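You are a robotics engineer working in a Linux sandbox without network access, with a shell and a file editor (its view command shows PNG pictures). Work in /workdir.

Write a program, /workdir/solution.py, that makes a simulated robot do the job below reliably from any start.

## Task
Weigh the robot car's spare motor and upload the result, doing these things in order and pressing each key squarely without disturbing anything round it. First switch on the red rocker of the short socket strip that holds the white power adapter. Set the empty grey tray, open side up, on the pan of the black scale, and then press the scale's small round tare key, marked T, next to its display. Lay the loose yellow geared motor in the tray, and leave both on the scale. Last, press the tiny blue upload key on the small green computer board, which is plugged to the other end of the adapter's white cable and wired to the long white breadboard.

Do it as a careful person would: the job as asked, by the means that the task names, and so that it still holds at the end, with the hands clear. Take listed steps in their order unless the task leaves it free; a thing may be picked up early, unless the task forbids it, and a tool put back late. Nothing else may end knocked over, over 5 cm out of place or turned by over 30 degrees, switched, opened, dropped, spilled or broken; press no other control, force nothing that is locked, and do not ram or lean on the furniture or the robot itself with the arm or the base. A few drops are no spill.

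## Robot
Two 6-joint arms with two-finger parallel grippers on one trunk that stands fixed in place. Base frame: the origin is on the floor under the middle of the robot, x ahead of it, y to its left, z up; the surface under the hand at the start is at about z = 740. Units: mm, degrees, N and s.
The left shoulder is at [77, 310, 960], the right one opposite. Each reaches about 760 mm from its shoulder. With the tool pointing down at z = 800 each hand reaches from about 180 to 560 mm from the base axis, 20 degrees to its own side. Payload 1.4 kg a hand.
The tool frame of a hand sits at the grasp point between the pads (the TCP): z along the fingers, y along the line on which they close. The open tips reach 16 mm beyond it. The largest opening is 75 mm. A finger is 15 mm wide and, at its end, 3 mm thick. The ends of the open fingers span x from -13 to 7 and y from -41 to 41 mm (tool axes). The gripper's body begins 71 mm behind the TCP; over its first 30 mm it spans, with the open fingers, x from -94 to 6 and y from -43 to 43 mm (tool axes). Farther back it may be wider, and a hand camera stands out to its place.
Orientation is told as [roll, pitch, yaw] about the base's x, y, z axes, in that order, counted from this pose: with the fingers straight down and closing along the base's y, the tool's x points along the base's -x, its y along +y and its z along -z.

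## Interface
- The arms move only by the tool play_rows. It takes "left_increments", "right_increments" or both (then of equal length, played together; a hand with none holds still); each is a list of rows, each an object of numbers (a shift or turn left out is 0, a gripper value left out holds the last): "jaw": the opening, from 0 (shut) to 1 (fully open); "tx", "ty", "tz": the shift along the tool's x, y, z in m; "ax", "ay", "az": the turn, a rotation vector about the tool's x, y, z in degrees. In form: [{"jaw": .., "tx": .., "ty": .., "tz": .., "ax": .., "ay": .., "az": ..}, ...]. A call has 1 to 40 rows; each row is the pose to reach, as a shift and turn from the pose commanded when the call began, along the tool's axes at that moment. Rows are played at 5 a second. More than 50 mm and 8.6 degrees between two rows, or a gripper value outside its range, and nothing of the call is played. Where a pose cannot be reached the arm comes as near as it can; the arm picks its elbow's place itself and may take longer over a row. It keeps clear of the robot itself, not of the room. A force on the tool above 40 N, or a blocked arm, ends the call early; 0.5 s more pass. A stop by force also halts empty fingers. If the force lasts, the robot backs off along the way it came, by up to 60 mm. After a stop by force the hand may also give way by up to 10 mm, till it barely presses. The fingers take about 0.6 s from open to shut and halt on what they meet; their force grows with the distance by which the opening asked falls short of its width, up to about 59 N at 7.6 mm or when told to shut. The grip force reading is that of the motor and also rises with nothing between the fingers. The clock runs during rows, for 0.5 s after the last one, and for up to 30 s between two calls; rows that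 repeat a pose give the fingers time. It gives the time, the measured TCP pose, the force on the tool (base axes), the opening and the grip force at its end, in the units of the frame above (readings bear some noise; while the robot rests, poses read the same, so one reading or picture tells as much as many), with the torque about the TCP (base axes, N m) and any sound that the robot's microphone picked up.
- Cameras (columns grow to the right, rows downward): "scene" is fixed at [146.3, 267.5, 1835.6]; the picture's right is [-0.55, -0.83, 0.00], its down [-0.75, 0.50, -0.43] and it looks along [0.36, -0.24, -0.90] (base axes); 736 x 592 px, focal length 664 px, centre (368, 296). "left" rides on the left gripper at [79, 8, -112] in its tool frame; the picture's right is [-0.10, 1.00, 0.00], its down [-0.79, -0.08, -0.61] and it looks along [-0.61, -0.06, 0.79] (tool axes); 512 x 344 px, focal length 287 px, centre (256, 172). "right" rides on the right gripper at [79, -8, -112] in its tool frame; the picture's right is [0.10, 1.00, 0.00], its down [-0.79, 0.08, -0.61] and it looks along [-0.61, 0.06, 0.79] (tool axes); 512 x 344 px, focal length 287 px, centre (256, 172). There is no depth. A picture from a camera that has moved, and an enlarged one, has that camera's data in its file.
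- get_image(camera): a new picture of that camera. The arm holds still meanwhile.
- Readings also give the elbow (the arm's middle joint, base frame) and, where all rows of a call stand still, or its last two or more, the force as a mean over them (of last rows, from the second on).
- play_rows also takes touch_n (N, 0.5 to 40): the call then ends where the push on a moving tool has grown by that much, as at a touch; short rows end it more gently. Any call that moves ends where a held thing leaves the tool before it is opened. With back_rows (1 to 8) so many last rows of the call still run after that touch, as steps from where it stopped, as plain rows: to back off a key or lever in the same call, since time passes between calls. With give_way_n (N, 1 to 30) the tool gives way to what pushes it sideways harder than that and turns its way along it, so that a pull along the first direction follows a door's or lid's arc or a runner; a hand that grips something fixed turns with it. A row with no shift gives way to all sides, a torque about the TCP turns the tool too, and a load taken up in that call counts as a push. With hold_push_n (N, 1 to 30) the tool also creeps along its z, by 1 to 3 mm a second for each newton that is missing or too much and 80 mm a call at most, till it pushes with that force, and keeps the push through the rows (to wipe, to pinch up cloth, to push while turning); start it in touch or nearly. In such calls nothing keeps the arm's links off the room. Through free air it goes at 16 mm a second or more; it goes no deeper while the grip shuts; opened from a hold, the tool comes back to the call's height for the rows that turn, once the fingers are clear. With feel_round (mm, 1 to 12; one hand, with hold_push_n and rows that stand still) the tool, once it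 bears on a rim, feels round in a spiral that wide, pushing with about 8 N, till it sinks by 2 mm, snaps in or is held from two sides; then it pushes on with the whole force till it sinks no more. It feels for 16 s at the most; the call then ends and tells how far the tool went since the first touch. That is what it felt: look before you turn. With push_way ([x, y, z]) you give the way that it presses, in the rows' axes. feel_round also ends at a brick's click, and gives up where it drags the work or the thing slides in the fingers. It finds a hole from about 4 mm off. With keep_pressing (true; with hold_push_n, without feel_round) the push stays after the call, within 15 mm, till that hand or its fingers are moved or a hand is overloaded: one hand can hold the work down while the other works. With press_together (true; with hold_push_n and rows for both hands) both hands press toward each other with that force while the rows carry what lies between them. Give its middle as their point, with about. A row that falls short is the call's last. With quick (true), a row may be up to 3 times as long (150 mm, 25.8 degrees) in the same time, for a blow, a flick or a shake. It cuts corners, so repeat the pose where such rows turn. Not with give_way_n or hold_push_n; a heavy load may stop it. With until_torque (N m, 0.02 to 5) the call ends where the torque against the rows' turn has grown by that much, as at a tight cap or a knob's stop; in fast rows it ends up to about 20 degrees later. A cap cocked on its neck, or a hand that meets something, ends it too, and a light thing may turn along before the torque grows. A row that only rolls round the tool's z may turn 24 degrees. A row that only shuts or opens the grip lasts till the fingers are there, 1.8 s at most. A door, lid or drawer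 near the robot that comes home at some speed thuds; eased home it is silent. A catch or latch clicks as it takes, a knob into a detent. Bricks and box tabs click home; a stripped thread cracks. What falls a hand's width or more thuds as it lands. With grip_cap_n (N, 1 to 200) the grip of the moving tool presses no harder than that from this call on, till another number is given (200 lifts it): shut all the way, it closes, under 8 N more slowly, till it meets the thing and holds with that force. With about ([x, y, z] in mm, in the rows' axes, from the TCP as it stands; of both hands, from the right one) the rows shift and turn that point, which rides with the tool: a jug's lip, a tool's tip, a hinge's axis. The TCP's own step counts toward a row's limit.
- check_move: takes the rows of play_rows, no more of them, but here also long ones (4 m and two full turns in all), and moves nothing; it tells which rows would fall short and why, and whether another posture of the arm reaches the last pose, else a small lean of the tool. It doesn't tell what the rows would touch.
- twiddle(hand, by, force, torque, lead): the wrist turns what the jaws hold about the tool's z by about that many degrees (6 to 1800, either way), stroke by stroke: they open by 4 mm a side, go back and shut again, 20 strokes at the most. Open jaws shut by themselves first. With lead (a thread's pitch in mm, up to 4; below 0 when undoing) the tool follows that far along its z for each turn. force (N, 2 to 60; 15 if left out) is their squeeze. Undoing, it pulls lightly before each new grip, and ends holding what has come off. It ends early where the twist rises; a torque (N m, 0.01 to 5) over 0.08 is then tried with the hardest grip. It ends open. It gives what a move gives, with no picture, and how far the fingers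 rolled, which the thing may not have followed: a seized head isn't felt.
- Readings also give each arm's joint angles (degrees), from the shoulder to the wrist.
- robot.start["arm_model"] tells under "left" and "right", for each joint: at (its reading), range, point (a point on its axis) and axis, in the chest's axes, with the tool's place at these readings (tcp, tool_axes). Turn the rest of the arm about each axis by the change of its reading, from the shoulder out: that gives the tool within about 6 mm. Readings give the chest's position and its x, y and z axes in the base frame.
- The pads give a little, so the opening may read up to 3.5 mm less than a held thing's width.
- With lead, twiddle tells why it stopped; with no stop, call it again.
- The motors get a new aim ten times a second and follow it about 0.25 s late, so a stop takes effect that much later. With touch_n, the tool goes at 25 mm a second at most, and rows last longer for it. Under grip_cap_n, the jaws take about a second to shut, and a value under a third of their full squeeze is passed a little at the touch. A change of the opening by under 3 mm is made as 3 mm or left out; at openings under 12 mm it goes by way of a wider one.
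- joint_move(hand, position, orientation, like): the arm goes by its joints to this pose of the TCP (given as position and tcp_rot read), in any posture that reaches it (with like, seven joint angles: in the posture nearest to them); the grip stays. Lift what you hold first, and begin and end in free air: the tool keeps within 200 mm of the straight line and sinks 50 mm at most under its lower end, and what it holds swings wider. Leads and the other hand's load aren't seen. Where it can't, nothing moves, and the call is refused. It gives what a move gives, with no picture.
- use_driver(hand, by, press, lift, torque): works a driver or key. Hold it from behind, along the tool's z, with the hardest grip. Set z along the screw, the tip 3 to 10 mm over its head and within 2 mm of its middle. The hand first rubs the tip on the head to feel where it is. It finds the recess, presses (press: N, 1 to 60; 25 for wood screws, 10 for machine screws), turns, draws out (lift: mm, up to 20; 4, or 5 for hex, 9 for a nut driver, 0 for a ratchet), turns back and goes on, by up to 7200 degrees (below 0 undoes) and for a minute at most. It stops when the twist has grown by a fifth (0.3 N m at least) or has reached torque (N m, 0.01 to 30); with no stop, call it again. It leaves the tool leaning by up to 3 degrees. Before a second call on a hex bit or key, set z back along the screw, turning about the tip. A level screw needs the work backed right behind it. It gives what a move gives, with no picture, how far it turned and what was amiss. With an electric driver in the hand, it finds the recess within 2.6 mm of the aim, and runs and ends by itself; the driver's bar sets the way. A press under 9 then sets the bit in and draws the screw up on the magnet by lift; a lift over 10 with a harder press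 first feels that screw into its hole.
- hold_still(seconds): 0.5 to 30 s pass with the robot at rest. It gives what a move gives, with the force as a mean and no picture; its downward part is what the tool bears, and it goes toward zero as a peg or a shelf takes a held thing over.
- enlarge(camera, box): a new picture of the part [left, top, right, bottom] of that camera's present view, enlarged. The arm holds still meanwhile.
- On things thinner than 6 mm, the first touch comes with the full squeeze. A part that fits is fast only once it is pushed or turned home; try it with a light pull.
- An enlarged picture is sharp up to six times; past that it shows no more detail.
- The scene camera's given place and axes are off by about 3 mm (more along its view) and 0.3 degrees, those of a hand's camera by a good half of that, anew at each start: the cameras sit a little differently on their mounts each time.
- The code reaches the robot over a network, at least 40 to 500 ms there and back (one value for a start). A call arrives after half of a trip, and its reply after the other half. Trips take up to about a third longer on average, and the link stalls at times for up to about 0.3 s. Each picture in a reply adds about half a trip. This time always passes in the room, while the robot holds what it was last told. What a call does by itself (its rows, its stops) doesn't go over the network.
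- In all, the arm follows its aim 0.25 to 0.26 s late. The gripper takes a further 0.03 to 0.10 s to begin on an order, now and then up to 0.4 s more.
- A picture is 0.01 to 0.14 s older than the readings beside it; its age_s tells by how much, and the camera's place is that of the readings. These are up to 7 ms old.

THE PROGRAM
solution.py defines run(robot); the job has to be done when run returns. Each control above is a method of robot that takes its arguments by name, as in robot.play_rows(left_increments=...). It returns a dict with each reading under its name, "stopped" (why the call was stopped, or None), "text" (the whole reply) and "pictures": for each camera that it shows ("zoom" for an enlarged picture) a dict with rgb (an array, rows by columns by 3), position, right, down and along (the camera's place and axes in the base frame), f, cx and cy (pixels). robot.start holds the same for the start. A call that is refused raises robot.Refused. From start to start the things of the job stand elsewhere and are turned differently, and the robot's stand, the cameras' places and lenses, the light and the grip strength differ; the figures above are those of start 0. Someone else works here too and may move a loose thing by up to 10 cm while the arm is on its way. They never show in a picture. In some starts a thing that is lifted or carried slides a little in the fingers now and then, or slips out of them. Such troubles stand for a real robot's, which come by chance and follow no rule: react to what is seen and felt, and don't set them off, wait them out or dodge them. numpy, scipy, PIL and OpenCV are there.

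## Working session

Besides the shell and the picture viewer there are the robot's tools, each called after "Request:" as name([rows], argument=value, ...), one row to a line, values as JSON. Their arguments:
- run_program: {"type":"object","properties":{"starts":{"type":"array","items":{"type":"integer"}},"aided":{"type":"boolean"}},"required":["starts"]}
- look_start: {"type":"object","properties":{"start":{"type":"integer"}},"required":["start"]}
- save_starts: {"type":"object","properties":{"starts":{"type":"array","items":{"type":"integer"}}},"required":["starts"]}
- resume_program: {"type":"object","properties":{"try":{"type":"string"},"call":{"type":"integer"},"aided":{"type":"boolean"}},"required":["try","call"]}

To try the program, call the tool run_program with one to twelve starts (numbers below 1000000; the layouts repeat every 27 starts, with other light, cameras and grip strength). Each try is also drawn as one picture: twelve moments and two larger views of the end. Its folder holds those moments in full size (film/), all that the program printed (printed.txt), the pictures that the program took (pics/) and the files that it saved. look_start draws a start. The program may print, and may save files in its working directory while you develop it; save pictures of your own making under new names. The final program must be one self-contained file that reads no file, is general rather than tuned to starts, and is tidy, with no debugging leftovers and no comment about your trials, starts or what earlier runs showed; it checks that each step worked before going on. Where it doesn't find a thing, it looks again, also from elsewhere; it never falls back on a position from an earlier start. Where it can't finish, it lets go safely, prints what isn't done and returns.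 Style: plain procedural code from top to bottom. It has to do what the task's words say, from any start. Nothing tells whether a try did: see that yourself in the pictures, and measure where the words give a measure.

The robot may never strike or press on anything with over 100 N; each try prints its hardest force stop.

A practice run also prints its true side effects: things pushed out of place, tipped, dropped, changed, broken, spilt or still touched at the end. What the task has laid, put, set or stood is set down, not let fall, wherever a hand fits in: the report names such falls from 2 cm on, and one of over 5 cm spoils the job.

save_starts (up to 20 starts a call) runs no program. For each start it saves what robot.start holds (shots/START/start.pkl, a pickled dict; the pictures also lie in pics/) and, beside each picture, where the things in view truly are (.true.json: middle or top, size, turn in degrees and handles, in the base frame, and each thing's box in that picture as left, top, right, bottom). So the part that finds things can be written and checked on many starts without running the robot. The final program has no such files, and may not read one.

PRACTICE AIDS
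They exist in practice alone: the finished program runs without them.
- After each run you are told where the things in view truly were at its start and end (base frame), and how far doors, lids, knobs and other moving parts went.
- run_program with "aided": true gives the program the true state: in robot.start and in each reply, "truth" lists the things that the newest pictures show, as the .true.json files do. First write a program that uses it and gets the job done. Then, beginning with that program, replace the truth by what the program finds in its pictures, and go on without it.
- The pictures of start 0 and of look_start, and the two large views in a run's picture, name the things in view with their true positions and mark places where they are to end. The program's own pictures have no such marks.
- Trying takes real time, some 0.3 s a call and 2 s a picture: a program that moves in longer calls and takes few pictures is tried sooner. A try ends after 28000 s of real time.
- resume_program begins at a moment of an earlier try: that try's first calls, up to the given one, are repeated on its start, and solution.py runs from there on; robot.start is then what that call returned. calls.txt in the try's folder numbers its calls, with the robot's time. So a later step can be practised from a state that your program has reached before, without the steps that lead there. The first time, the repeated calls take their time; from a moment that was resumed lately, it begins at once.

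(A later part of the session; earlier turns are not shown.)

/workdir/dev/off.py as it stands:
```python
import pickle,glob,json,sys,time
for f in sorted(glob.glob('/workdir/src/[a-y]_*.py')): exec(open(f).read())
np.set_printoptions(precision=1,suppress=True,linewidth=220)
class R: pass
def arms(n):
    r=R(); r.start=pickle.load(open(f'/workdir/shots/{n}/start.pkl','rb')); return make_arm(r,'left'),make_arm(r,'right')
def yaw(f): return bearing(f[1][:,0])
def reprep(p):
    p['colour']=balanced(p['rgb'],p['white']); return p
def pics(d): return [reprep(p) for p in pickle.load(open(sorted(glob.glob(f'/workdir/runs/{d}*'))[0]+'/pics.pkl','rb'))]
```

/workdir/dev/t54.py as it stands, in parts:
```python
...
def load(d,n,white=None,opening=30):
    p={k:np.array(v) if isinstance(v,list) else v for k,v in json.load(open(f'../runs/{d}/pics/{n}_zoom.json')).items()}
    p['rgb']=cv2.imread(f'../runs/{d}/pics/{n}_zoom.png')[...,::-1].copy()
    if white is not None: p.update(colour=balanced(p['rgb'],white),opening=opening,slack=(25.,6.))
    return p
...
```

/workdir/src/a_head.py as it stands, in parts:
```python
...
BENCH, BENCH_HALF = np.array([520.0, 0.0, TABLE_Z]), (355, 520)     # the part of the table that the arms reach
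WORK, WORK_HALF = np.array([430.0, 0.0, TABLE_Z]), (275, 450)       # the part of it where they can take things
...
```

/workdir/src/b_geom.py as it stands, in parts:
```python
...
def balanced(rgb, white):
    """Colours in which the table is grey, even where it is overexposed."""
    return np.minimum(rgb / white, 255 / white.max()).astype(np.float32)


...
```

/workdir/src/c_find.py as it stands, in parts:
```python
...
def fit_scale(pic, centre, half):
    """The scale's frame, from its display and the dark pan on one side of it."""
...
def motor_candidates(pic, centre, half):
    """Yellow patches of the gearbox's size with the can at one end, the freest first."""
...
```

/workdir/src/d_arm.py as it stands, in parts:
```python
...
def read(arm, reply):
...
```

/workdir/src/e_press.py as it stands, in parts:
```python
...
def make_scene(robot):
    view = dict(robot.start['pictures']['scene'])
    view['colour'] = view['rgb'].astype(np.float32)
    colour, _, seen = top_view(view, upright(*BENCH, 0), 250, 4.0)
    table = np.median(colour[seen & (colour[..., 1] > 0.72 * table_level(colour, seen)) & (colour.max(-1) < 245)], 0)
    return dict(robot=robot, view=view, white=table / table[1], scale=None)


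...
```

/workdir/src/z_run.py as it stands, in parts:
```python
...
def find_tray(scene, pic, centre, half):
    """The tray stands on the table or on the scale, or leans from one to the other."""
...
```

Request:
run_program(starts=[228,229,230,231,232,233,234,235,236,237,238,239])

```text
start 228: the program ran to its end; ended at 266 s after 189 calls; force stops 0; side effects: none; picture: runs/040_start228/film.png
truly, at the start (base frame, mm): short socket rail switch middle [619.0, 235.0, 784.0], turned to -12.0 degrees (shut -12.0, open 12.0); grey recycling tray middle [322.0, -134.0, 751.0], turned 63.0 degrees; kitchen scale pan top [540.0, -52.0, 758.0], turned 0.0 degrees; kitchen scale tare button middle [595.0, -156.0, 759.0], slid to -0.0 (shut 0.0, open 2.0); geared motor middle [451.0, -222.0, 751.0], turned -129.0 degrees; grey recycling tray floor top [322.0, -134.0, 742.0], turned 63.0 degrees; marker pen middle [430.0, -340.0, 749.0], turned -70.0 degrees; kitchen scale middle [540.0, -70.0, 749.0], turned 0.0 degrees
truly, at the end (base frame, mm): short socket rail switch middle [621.0, 235.0, 784.0], turned to 12.0 degrees (shut -12.0, open 12.0); grey recycling tray middle [550.0, -59.0, 769.0], turned 180.0 degrees; kitchen scale pan top [540.0, -52.0, 758.0], turned 0.0 degrees; kitchen scale tare button middle [595.0, -156.0, 759.0], slid to -0.0 (shut 0.0, open 2.0); geared motor middle [526.0, -61.0, 773.0], turned -166.0 degrees; grey recycling tray floor top [550.0, -59.0, 760.0], turned 180.0 degrees; pliers middle [427.0, -520.0, 748.0], turned -98.0 degrees; marker pen middle [430.0, -340.0, 749.0], turned -70.0 degrees; insulating tape middle [490.0, -690.0, 749.0], turned -90.0 degrees; empty tape core middle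 [435.0, -755.0, 749.0], turned -90.0 degrees
truly, parts that move: short socket rail switch turns from -12 (shut) to 12 (open) degrees: -12 at the start, -12 to 12 on the way, 12 at the end; kitchen scale tare button slides from 0 (shut) to 2 (open) mm: -0 at the start, -0 to 2 on the way, -0 at the end; upload button slides from 0 (shut) to 1 (open) mm: -0 at the start, -0 to 0.9 on the way, -0 at the end
The motor is weighed and the result uploaded.

start 229: the program ran to its end; ended at 244 s after 202 calls; force stops 0; side effects: none; picture: runs/040_start229/film.png
truly, at the start (base frame, mm): short socket rail switch middle [619.0, 285.0, 784.0], turned to -12.0 degrees (shut -12.0, open 12.0); grey recycling tray middle [262.0, -48.0, 751.0], turned 88.0 degrees; kitchen scale pan top [540.0, -2.0, 758.0], turned 0.0 degrees; kitchen scale tare button middle [595.0, -106.0, 759.0], slid to -0.0 (shut 0.0, open 2.0); geared motor middle [410.0, -155.0, 751.0], turned 59.0 degrees; grey recycling tray floor top [262.0, -48.0, 742.0], turned 88.0 degrees; marker pen middle [430.0, -290.0, 749.0], turned -70.0 degrees; kitchen scale middle [540.0, -20.0, 749.0], turned 0.0 degrees
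truly, at the end (base frame, mm): short socket rail switch middle [621.0, 285.0, 784.0], turned to 12.0 degrees (shut -12.0, open 12.0); grey recycling tray middle [547.0, -18.0, 769.0], turned 10.0 degrees; kitchen scale pan top [540.0, -2.0, 758.0], turned 0.0 degrees; kitchen scale tare button middle [595.0, -106.0, 759.0], slid to -0.0 (shut 0.0, open 2.0); geared motor middle [543.0, -19.0, 773.0], turned 90.0 degrees; grey recycling tray floor top [547.0, -18.0, 760.0], turned 10.0 degrees; pliers middle [427.0, -470.0, 748.0], turned -98.0 degrees; marker pen middle [430.0, -290.0, 749.0], turned -70.0 degrees; insulating tape middle [490.0, -640.0, 749.0], turned -90.0 degrees; empty tape core middle [435.0, -705.0, 749.0], turned -90.0 degrees
truly, parts that move: short socket rail switch turns from -12 (shut) to 12 (open) degrees: -12 at the start, -12 to 12 on the way, 12 at the end; kitchen scale tare button slides from 0 (shut) to 2 (open) mm: -0 at the start, -0 to 2 on the way, -0 at the end; upload button slides from 0 (shut) to 1 (open) mm: -0 at the start, -0 to 1 on the way, -0 at the end
The motor is weighed and the result uploaded.

start 230: the program ran to its end; ended at 328 s after 189 calls; force stops 0; side effects: none; picture: runs/040_start230/film.png
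truly, at the start (base frame, mm): short socket rail switch middle [619.0, 285.0, 784.0], turned to -12.0 degrees (shut -12.0, open 12.0); grey recycling tray middle [304.0, 47.0, 751.0], turned 125.0 degrees; kitchen scale pan top [540.0, -2.0, 758.0], turned 0.0 degrees; kitchen scale tare button middle [595.0, -106.0, 759.0], slid to -0.0 (shut 0.0, open 2.0); geared motor middle [223.0, -195.0, 751.0], turned 130.0 degrees; grey recycling tray floor top [304.0, 47.0, 742.0], turned 125.0 degrees; marker pen middle [430.0, -290.0, 749.0], turned -70.0 degrees; kitchen scale middle [540.0, -20.0, 749.0], turned 0.0 degrees; pliers middle [427.0, -470.0, 748.0], turned -98.0 degrees
truly, at the end (base frame, mm): short socket rail switch middle [621.0, 285.0, 784.0], turned to 12.0 degrees (shut -12.0, open 12.0); grey recycling tray middle [539.0, -1.0, 769.0], turned 20.0 degrees; kitchen scale pan top [540.0, -2.0, 758.0], turned 0.0 degrees; kitchen scale tare button middle [595.0, -106.0, 759.0], slid to -0.0 (shut 0.0, open 2.0); geared motor middle [538.0, 3.0, 773.0], turned 14.0 degrees; grey recycling tray floor top [539.0, -1.0, 760.0], turned 20.0 degrees; pliers middle [427.0, -470.0, 748.0], turned -98.0 degrees; marker pen middle [430.0, -290.0, 749.0], turned -70.0 degrees; insulating tape middle [490.0, -640.0, 749.0], turned -90.0 degrees; empty tape core middle [435.0, -705.0, 749.0], turned -90.0 degrees
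truly, parts that move: short socket rail switch turns from -12 (shut) to 12 (open) degrees: -12 at the start, -12 to 12 on the way, 12 at the end; kitchen scale tare button slides from 0 (shut) to 2 (open) mm: -0 at the start, -0 to 2 on the way, -0 at the end; upload button slides from 0 (shut) to 1 (open) mm: -0 at the start, -0 to 1 on the way, -0 at the end
The motor is weighed and the result uploaded.

start 231: the program ran to its end; ended at 269 s after 194 calls; force stops 0; side effects: none; picture: runs/040_start231/film.png
truly, at the start (base frame, mm): short socket rail switch middle [619.0, 235.0, 784.0], turned to -12.0 degrees (shut -12.0, open 12.0); grey recycling tray middle [266.0, -3.0, 751.0], turned -124.0 degrees; kitchen scale pan top [540.0, -52.0, 758.0], turned 0.0 degrees; kitchen scale tare button middle [595.0, -156.0, 759.0], slid to -0.0 (shut 0.0, open 2.0); geared motor middle [283.0, -212.0, 751.0], turned 141.0 degrees; grey recycling tray floor top [266.0, -3.0, 742.0], turned -124.0 degrees; kitchen scale middle [540.0, -70.0, 749.0], turned 0.0 degrees; marker pen middle [430.0, -340.0, 749.0], turned -70.0 degrees; pen pot middle [570.0, 140.0, 789.0], turned -90.0 degrees
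truly, at the end (base frame, mm): short socket rail switch middle [621.0, 235.0, 784.0], turned to 12.0 degrees (shut -12.0, open 12.0); grey recycling tray middle [548.0, -58.0, 769.0], turned 0.0 degrees; kitchen scale pan top [540.0, -52.0, 758.0], turned 0.0 degrees; kitchen scale tare button middle [595.0, -156.0, 759.0], slid to -0.0 (shut 0.0, open 2.0); geared motor middle [520.0, -62.0, 773.0], turned -134.0 degrees; grey recycling tray floor top [548.0, -58.0, 760.0], turned 0.0 degrees; pliers middle [427.0, -520.0, 748.0], turned -98.0 degrees; marker pen middle [430.0, -340.0, 749.0], turned -70.0 degrees; insulating tape middle [490.0, -690.0, 749.0], turned -90.0 degrees; empty tape core middle [435.0, -755.0, 749.0], turned -90.0 degrees
truly, parts that move: short socket rail switch turns from -12 (shut) to 12 (open) degrees: -12 at the start, -12 to 12 on the way, 12 at the end; kitchen scale tare button slides from 0 (shut) to 2 (open) mm: -0 at the start, -0 to 2 on the way, -0 at the end; upload button slides from 0 (shut) to 1 (open) mm: -0 at the start, -0 to 1 on the way, -0 at the end
The motor is weighed and the result uploaded.

start 232: the program ran to its end; ended at 240 s after 186 calls; force stops 0; side effects: none; picture: runs/040_start232/film.png
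truly, at the start (base frame, mm): short socket rail switch middle [619.0, 235.0, 784.0], turned to -12.0 degrees (shut -12.0, open 12.0); grey recycling tray middle [256.0, -37.0, 751.0], turned -91.0 degrees; kitchen scale pan top [540.0, -52.0, 758.0], turned 0.0 degrees; kitchen scale tare button middle [595.0, -156.0, 759.0], slid to -0.0 (shut 0.0, open 2.0); geared motor middle [224.0, -220.0, 751.0], turned -131.0 degrees; grey recycling tray floor top [256.0, -37.0, 742.0], turned -91.0 degrees; marker pen middle [430.0, -340.0, 749.0], turned -70.0 degrees; kitchen scale middle [540.0, -70.0, 749.0], turned 0.0 degrees
truly, at the end (base frame, mm): short socket rail switch middle [621.0, 235.0, 784.0], turned to 12.0 degrees (shut -12.0, open 12.0); grey recycling tray middle [545.0, -57.0, 769.0], turned -170.0 degrees; kitchen scale pan top [540.0, -52.0, 758.0], turned 0.0 degrees; kitchen scale tare button middle [595.0, -156.0, 759.0], slid to -0.0 (shut 0.0, open 2.0); geared motor middle [521.0, -66.0, 773.0], turned -166.0 degrees; grey recycling tray floor top [545.0, -57.0, 760.0], turned -170.0 degrees; pliers middle [427.0, -520.0, 748.0], turned -98.0 degrees; marker pen middle [430.0, -340.0, 749.0], turned -70.0 degrees; insulating tape middle [490.0, -690.0, 749.0], turned -90.0 degrees; empty tape core middle [435.0, -755.0, 749.0], turned -90.0 degrees
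truly, parts that move: short socket rail switch turns from -12 (shut) to 12 (open) degrees: -12 at the start, -12 to 12 on the way, 12 at the end; kitchen scale tare button slides from 0 (shut) to 2 (open) mm: -0 at the start, -0 to 2 on the way, -0 at the end; upload button slides from 0 (shut) to 1 (open) mm: -0 at the start, -0 to 1 on the way, -0 at the end
The motor is weighed and the result uploaded.

start 233: the program ran to its end; ended at 231 s after 185 calls; force stops 0; side effects: none; picture: runs/040_start233/film.png
truly, at the start (base frame, mm): short socket rail switch middle [619.0, 235.0, 784.0], turned to -12.0 degrees (shut -12.0, open 12.0); grey recycling tray middle [331.0, -3.0, 751.0], turned 131.0 degrees; kitchen scale pan top [540.0, -52.0, 758.0], turned 0.0 degrees; kitchen scale tare button middle [595.0, -156.0, 759.0], slid to -0.0 (shut 0.0, open 2.0); geared motor middle [312.0, -278.0, 751.0], turned 79.0 degrees; grey recycling tray floor top [331.0, -3.0, 742.0], turned 131.0 degrees; marker pen middle [430.0, -340.0, 749.0], turned -70.0 degrees; kitchen scale middle [540.0, -70.0, 749.0], turned 0.0 degrees; pliers middle [427.0, -520.0, 748.0], turned -98.0 degrees
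truly, at the end (base frame, mm): short socket rail switch middle [621.0, 235.0, 784.0], turned to 11.9 degrees (shut -12.0, open 12.0); grey recycling tray middle [542.0, -53.0, 769.0], turned -180.0 degrees; kitchen scale pan top [540.0, -52.0, 758.0], turned 0.0 degrees; kitchen scale tare button middle [595.0, -156.0, 759.0], slid to -0.0 (shut 0.0, open 2.0); geared motor middle [515.0, -56.0, 773.0], turned 15.0 degrees; grey recycling tray floor top [542.0, -53.0, 760.0], turned -180.0 degrees; pliers middle [427.0, -520.0, 748.0], turned -98.0 degrees; marker pen middle [430.0, -340.0, 749.0], turned -70.0 degrees; insulating tape middle [490.0, -690.0, 749.0], turned -90.0 degrees; empty tape core middle [435.0, -755.0, 749.0], turned -90.0 degrees
truly, parts that move: short socket rail switch turns from -12 (shut) to 12 (open) degrees: -12 at the start, -12 to 12 on the way, 11.9 at the end; kitchen scale tare button slides from 0 (shut) to 2 (open) mm: -0 at the start, -0 to 2 on the way, -0 at the end; upload button slides from 0 (shut) to 1 (open) mm: -0 at the start, -0 to 1 on the way, -0 at the end
The motor is weighed and the result uploaded.

start 234: the program ran to its end; ended at 272 s after 195 calls; force stops 0; side effects: none; picture: runs/040_start234/film.png
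truly, at the start (base frame, mm): short socket rail switch middle [619.0, 235.0, 784.0], turned to -12.0 degrees (shut -12.0, open 12.0); grey recycling tray middle [253.0, -84.0, 751.0], turned -41.0 degrees; kitchen scale pan top [540.0, -52.0, 758.0], turned 0.0 degrees; kitchen scale tare button middle [595.0, -156.0, 759.0], slid to -0.0 (shut 0.0, open 2.0); geared motor middle [333.0, -210.0, 751.0], turned 71.0 degrees; grey recycling tray floor top [253.0, -84.0, 742.0], turned -41.0 degrees; marker pen middle [430.0, -340.0, 749.0], turned -70.0 degrees; kitchen scale middle [540.0, -70.0, 749.0], turned 0.0 degrees
truly, at the end (base frame, mm): short socket rail switch middle [621.0, 235.0, 784.0], turned to 12.0 degrees (shut -12.0, open 12.0); grey recycling tray middle [553.0, -50.0, 769.0], turned 180.0 degrees; kitchen scale pan top [540.0, -52.0, 758.0], turned 0.0 degrees; kitchen scale tare button middle [595.0, -156.0, 759.0], slid to -0.0 (shut 0.0, open 2.0); geared motor middle [526.0, -51.0, 773.0], turned -134.0 degrees; grey recycling tray floor top [553.0, -50.0, 760.0], turned 180.0 degrees; pliers middle [427.0, -520.0, 748.0], turned -98.0 degrees; marker pen middle [430.0, -340.0, 749.0], turned -70.0 degrees; insulating tape middle [490.0, -690.0, 749.0], turned -90.0 degrees; empty tape core middle [435.0, -755.0, 749.0], turned -90.0 degrees
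truly, parts that move: short socket rail switch turns from -12 (shut) to 12 (open) degrees: -12 at the start, -12 to 12 on the way, 12 at the end; kitchen scale tare button slides from 0 (shut) to 2 (open) mm: -0 at the start, -0 to 2 on the way, -0 at the end; upload button slides from 0 (shut) to 1 (open) mm: -0 at the start, -0 to 1 on the way, -0 at the end
The motor is weighed and the result uploaded.

start 235: the program ran to its end; ended at 263 s after 204 calls; force stops 0; side effects: none; picture: runs/040_start235/film.png
truly, at the start (base frame, mm): short socket rail switch middle [619.0, 285.0, 784.0], turned to -12.0 degrees (shut -12.0, open 12.0); grey recycling tray middle [269.0, 22.0, 751.0], turned -115.0 degrees; kitchen scale pan top [540.0, -2.0, 758.0], turned 0.0 degrees; kitchen scale tare button middle [595.0, -106.0, 759.0], slid to -0.0 (shut 0.0, open 2.0); geared motor middle [356.0, -124.0, 751.0], turned 48.0 degrees; grey recycling tray floor top [269.0, 22.0, 742.0], turned -115.0 degrees; marker pen middle [430.0, -290.0, 749.0], turned -70.0 degrees; kitchen scale middle [540.0, -20.0, 749.0], turned 0.0 degrees; pliers middle [427.0, -470.0, 748.0], turned -98.0 degrees
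truly, at the end (base frame, mm): short socket rail switch middle [621.0, 285.0, 784.0], turned to 11.9 degrees (shut -12.0, open 12.0); grey recycling tray middle [537.0, -4.0, 769.0], turned 0.0 degrees; kitchen scale pan top [540.0, -2.0, 758.0], turned 0.0 degrees; kitchen scale tare button middle [595.0, -106.0, 759.0], slid to -0.0 (shut 0.0, open 2.0); geared motor middle [527.0, -3.0, 773.0], turned 91.0 degrees; grey recycling tray floor top [537.0, -4.0, 760.0], turned 0.0 degrees; pliers middle [427.0, -470.0, 748.0], turned -98.0 degrees; marker pen middle [430.0, -290.0, 749.0], turned -70.0 degrees; insulating tape middle [490.0, -640.0, 749.0], turned -90.0 degrees; empty tape core middle [435.0, -705.0, 749.0], turned -90.0 degrees
truly, parts that move: short socket rail switch turns from -12 (shut) to 12 (open) degrees: -12 at the start, -12 to 12 on the way, 11.9 at the end; kitchen scale tare button slides from 0 (shut) to 2 (open) mm: -0 at the start, -0 to 2 on the way, -0 at the end; upload button slides from 0 (shut) to 1 (open) mm: -0 at the start, -0 to 1 on the way, -0 at the end
Trouble: the right hand camera does not find a thing where it was seen
The motor is weighed and the result uploaded.

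start 236: the program ran to its end; ended at 246 s after 191 calls; force stops 0; side effects: none; picture: runs/040_start236/film.png
truly, at the start (base frame, mm): short socket rail switch middle [619.0, 285.0, 784.0], turned to -12.0 degrees (shut -12.0, open 12.0); grey recycling tray middle [264.0, 75.0, 751.0], turned -145.0 degrees; kitchen scale pan top [540.0, -2.0, 758.0], turned 0.0 degrees; kitchen scale tare button middle [595.0, -106.0, 759.0], slid to -0.0 (shut 0.0, open 2.0); geared motor middle [246.0, -87.0, 751.0], turned -175.0 degrees; grey recycling tray floor top [264.0, 75.0, 742.0], turned -145.0 degrees; marker pen middle [430.0, -290.0, 749.0], turned -70.0 degrees; kitchen scale middle [540.0, -20.0, 749.0], turned 0.0 degrees
truly, at the end (base frame, mm): short socket rail switch middle [621.0, 285.0, 784.0], turned to 12.0 degrees (shut -12.0, open 12.0); grey recycling tray middle [530.0, -12.0, 769.0], turned 19.0 degrees; kitchen scale pan top [540.0, -2.0, 758.0], turned 0.0 degrees; kitchen scale tare button middle [595.0, -106.0, 759.0], slid to -0.0 (shut 0.0, open 2.0); geared motor middle [497.0, -30.0, 773.0], turned 14.0 degrees; grey recycling tray floor top [530.0, -12.0, 760.0], turned 19.0 degrees; pliers middle [427.0, -470.0, 748.0], turned -98.0 degrees; marker pen middle [430.0, -290.0, 749.0], turned -70.0 degrees; insulating tape middle [490.0, -640.0, 749.0], turned -90.0 degrees; empty tape core middle [435.0, -705.0, 749.0], turned -90.0 degrees
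truly, parts that move: short socket rail switch turns from -12 (shut) to 12 (open) degrees: -12 at the start, -12 to 12 on the way, 12 at the end; kitchen scale tare button slides from 0 (shut) to 2 (open) mm: -0 at the start, -0 to 2 on the way, -0 at the end; upload button slides from 0 (shut) to 1 (open) mm: -0 at the start, -0 to 1 on the way, -0 at the end
The motor is weighed and the result uploaded.

start 237: the program ran to its end; ended at 249 s after 188 calls; force stops 0; side effects: none; picture: runs/040_start237/film.png
truly, at the start (base frame, mm): short socket rail switch middle [619.0, 235.0, 784.0], turned to -12.0 degrees (shut -12.0, open 12.0); grey recycling tray middle [349.0, 61.0, 751.0], turned 105.0 degrees; kitchen scale pan top [540.0, -52.0, 758.0], turned 0.0 degrees; kitchen scale tare button middle [595.0, -156.0, 759.0], slid to -0.0 (shut 0.0, open 2.0); geared motor middle [307.0, -181.0, 751.0], turned 52.0 degrees; grey recycling tray floor top [349.0, 61.0, 742.0], turned 105.0 degrees; marker pen middle [430.0, -340.0, 749.0], turned -70.0 degrees; kitchen scale middle [540.0, -70.0, 749.0], turned 0.0 degrees
truly, at the end (base frame, mm): short socket rail switch middle [621.0, 235.0, 784.0], turned to 12.0 degrees (shut -12.0, open 12.0); grey recycling tray middle [543.0, -58.0, 769.0], turned 9.0 degrees; kitchen scale pan top [540.0, -52.0, 758.0], turned 0.0 degrees; kitchen scale tare button middle [595.0, -156.0, 759.0], slid to -0.0 (shut 0.0, open 2.0); geared motor middle [540.0, -60.0, 773.0], turned 90.0 degrees; grey recycling tray floor top [543.0, -58.0, 760.0], turned 9.0 degrees; pliers middle [427.0, -520.0, 748.0], turned -98.0 degrees; marker pen middle [430.0, -340.0, 749.0], turned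 -70.0 degrees; insulating tape middle [490.0, -690.0, 749.0], turned -90.0 degrees; empty tape core middle [435.0, -755.0, 749.0], turned -90.0 degrees
truly, parts that move: short socket rail switch turns from -12 (shut) to 12 (open) degrees: -12 at the start, -12 to 12 on the way, 12 at the end; kitchen scale tare button slides from 0 (shut) to 2 (open) mm: -0 at the start, -0 to 2 on the way, -0 at the end; upload button slides from 0 (shut) to 1 (open) mm: -0 at the start, -0 to 1 on the way, -0 at the end
The motor is weighed and the result uploaded.

start 238: the program ran to its end; ended at 254 s after 200 calls; force stops 0; side effects: none; picture: runs/040_start238/film.png
truly, at the start (base frame, mm): short socket rail switch middle [619.0, 235.0, 784.0], turned to -12.0 degrees (shut -12.0, open 12.0); grey recycling tray middle [279.0, -36.0, 751.0], turned 153.0 degrees; kitchen scale pan top [540.0, -52.0, 758.0], turned 0.0 degrees; kitchen scale tare button middle [595.0, -156.0, 759.0], slid to -0.0 (shut 0.0, open 2.0); geared motor middle [241.0, -240.0, 751.0], turned -155.0 degrees; grey recycling tray floor top [279.0, -36.0, 742.0], turned 153.0 degrees; marker pen middle [430.0, -340.0, 749.0], turned -70.0 degrees; kitchen scale middle [540.0, -70.0, 749.0], turned 0.0 degrees; pliers middle [427.0, -520.0, 748.0], turned -98.0 degrees
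truly, at the end (base frame, mm): short socket rail switch middle [621.0, 235.0, 784.0], turned to 12.0 degrees (shut -12.0, open 12.0); grey recycling tray middle [546.0, -48.0, 769.0], turned 0.0 degrees; kitchen scale pan top [540.0, -52.0, 758.0], turned 0.0 degrees; kitchen scale tare button middle [595.0, -156.0, 759.0], slid to -0.0 (shut 0.0, open 2.0); geared motor middle [524.0, -55.0, 773.0], turned -166.0 degrees; grey recycling tray floor top [546.0, -48.0, 760.0], turned 0.0 degrees; pliers middle [427.0, -520.0, 748.0], turned -98.0 degrees; marker pen middle [430.0, -340.0, 749.0], turned -70.0 degrees; insulating tape middle [490.0, -690.0, 749.0], turned -90.0 degrees; empty tape core middle [435.0, -755.0, 749.0], turned -90.0 degrees
truly, parts that move: short socket rail switch turns from -12 (shut) to 12 (open) degrees: -12 at the start, -12 to 12 on the way, 12 at the end; kitchen scale tare button slides from 0 (shut) to 2 (open) mm: -0 at the start, -0 to 2 on the way, -0 at the end; upload button slides from 0 (shut) to 1 (open) mm: -0 at the start, -0 to 1 on the way, -0 at the end
The motor is weighed and the result uploaded.

start 239: the program ran to its end; ended at 229 s after 185 calls; force stops 0; side effects: none; picture: runs/040_start239/film.png
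truly, at the start (base frame, mm): short socket rail switch middle [619.0, 285.0, 784.0], turned to -12.0 degrees (shut -12.0, open 12.0); grey recycling tray middle [296.0, 72.0, 751.0], turned 111.0 degrees; kitchen scale pan top [540.0, -2.0, 758.0], turned 0.0 degrees; kitchen scale tare button middle [595.0, -106.0, 759.0], slid to -0.0 (shut 0.0, open 2.0); geared motor middle [372.0, -127.0, 751.0], turned 96.0 degrees; grey recycling tray floor top [296.0, 72.0, 742.0], turned 111.0 degrees; marker pen middle [430.0, -290.0, 749.0], turned -70.0 degrees; kitchen scale middle [540.0, -20.0, 749.0], turned 0.0 degrees
truly, at the end (base frame, mm): short socket rail switch middle [621.0, 285.0, 784.0], turned to 12.0 degrees (shut -12.0, open 12.0); grey recycling tray middle [546.0, -19.0, 769.0], turned 20.0 degrees; kitchen scale pan top [540.0, -2.0, 758.0], turned 0.0 degrees; kitchen scale tare button middle [595.0, -106.0, 759.0], slid to -0.0 (shut 0.0, open 2.0); geared motor middle [542.0, -24.0, 773.0], turned 105.0 degrees; grey recycling tray floor top [546.0, -19.0, 760.0], turned 20.0 degrees; pliers middle [427.0, -470.0, 748.0], turned -98.0 degrees; marker pen middle [430.0, -290.0, 749.0], turned -70.0 degrees; insulating tape middle [490.0, -640.0, 749.0], turned -90.0 degrees; empty tape core middle [435.0, -705.0, 749.0], turned -90.0 degrees
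truly, parts that move: short socket rail switch turns from -12 (shut) to 12 (open) degrees: -12 at the start, -12 to 12 on the way, 12 at the end; kitchen scale tare button slides from 0 (shut) to 2 (open) mm: -0 at the start, -0 to 2 on the way, -0 at the end; upload button slides from 0 (shut) to 1 (open) mm: -0 at the start, -0 to 1 on the way, -0 at the end
The motor is weighed and the result uploaded.
```

```bash
cd /workdir/dev; cat > t56.py <<'E'
exec(open('/workdir/dev/off.py').read()); exec(open('/workdir/src/z_run.py').read())
for d in sys.argv[1:]:
    s=None; print(d,end=': ')
    for f in sorted(glob.glob(f'../runs/{d}/pics/*_scene.json'))[1:]:
        p={k:np.array(v) if isinstance(v,list) else v for k,v in json.load(open(f)).items()}
        p['rgb']=cv2.imread(f[:-4]+'png')[...,::-1].copy()
        if s is None: r=R(); r.start={'pictures':{'scene':p}}; s=make_scene(r)
        p.update(colour=balanced(p['rgb'],s['white']),slack=(.1,.1),owner=s)
        if s['scale'] is None: s.update(scale=fit_scale(p,BENCH,BENCH_HALF),bare=p)
        t=find_tray(s,p,WORK,WORK_HALF); m=motor_candidates(p,WORK,WORK_HALF)
        print(f.split('/')[-1][:3],'T',t and '%.0f,%.0f/%.0f'%(*t[0][:2],yaw(t)),'M',m and '%.0f,%.0f/%.0f'%(*m[0][0][:2],yaw(m[0])),end=' | ')
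    print()
E
python3 t56.py 040_start235
```

```text
040_start235: 002 T 265,25/64 M 353,-123/137 | 045 T 265,25/64 M 353,-122/137 | 105 T 530,0/0 M 353,-122/137 | 139 T 530,0/0 M 353,-122/137 | 154 T 530,0/0 M 416,-57/174 | 196 T 532,2/0 M 526,-10/180 | 236 T 532,2/0 M 526,-10/180 | 
```

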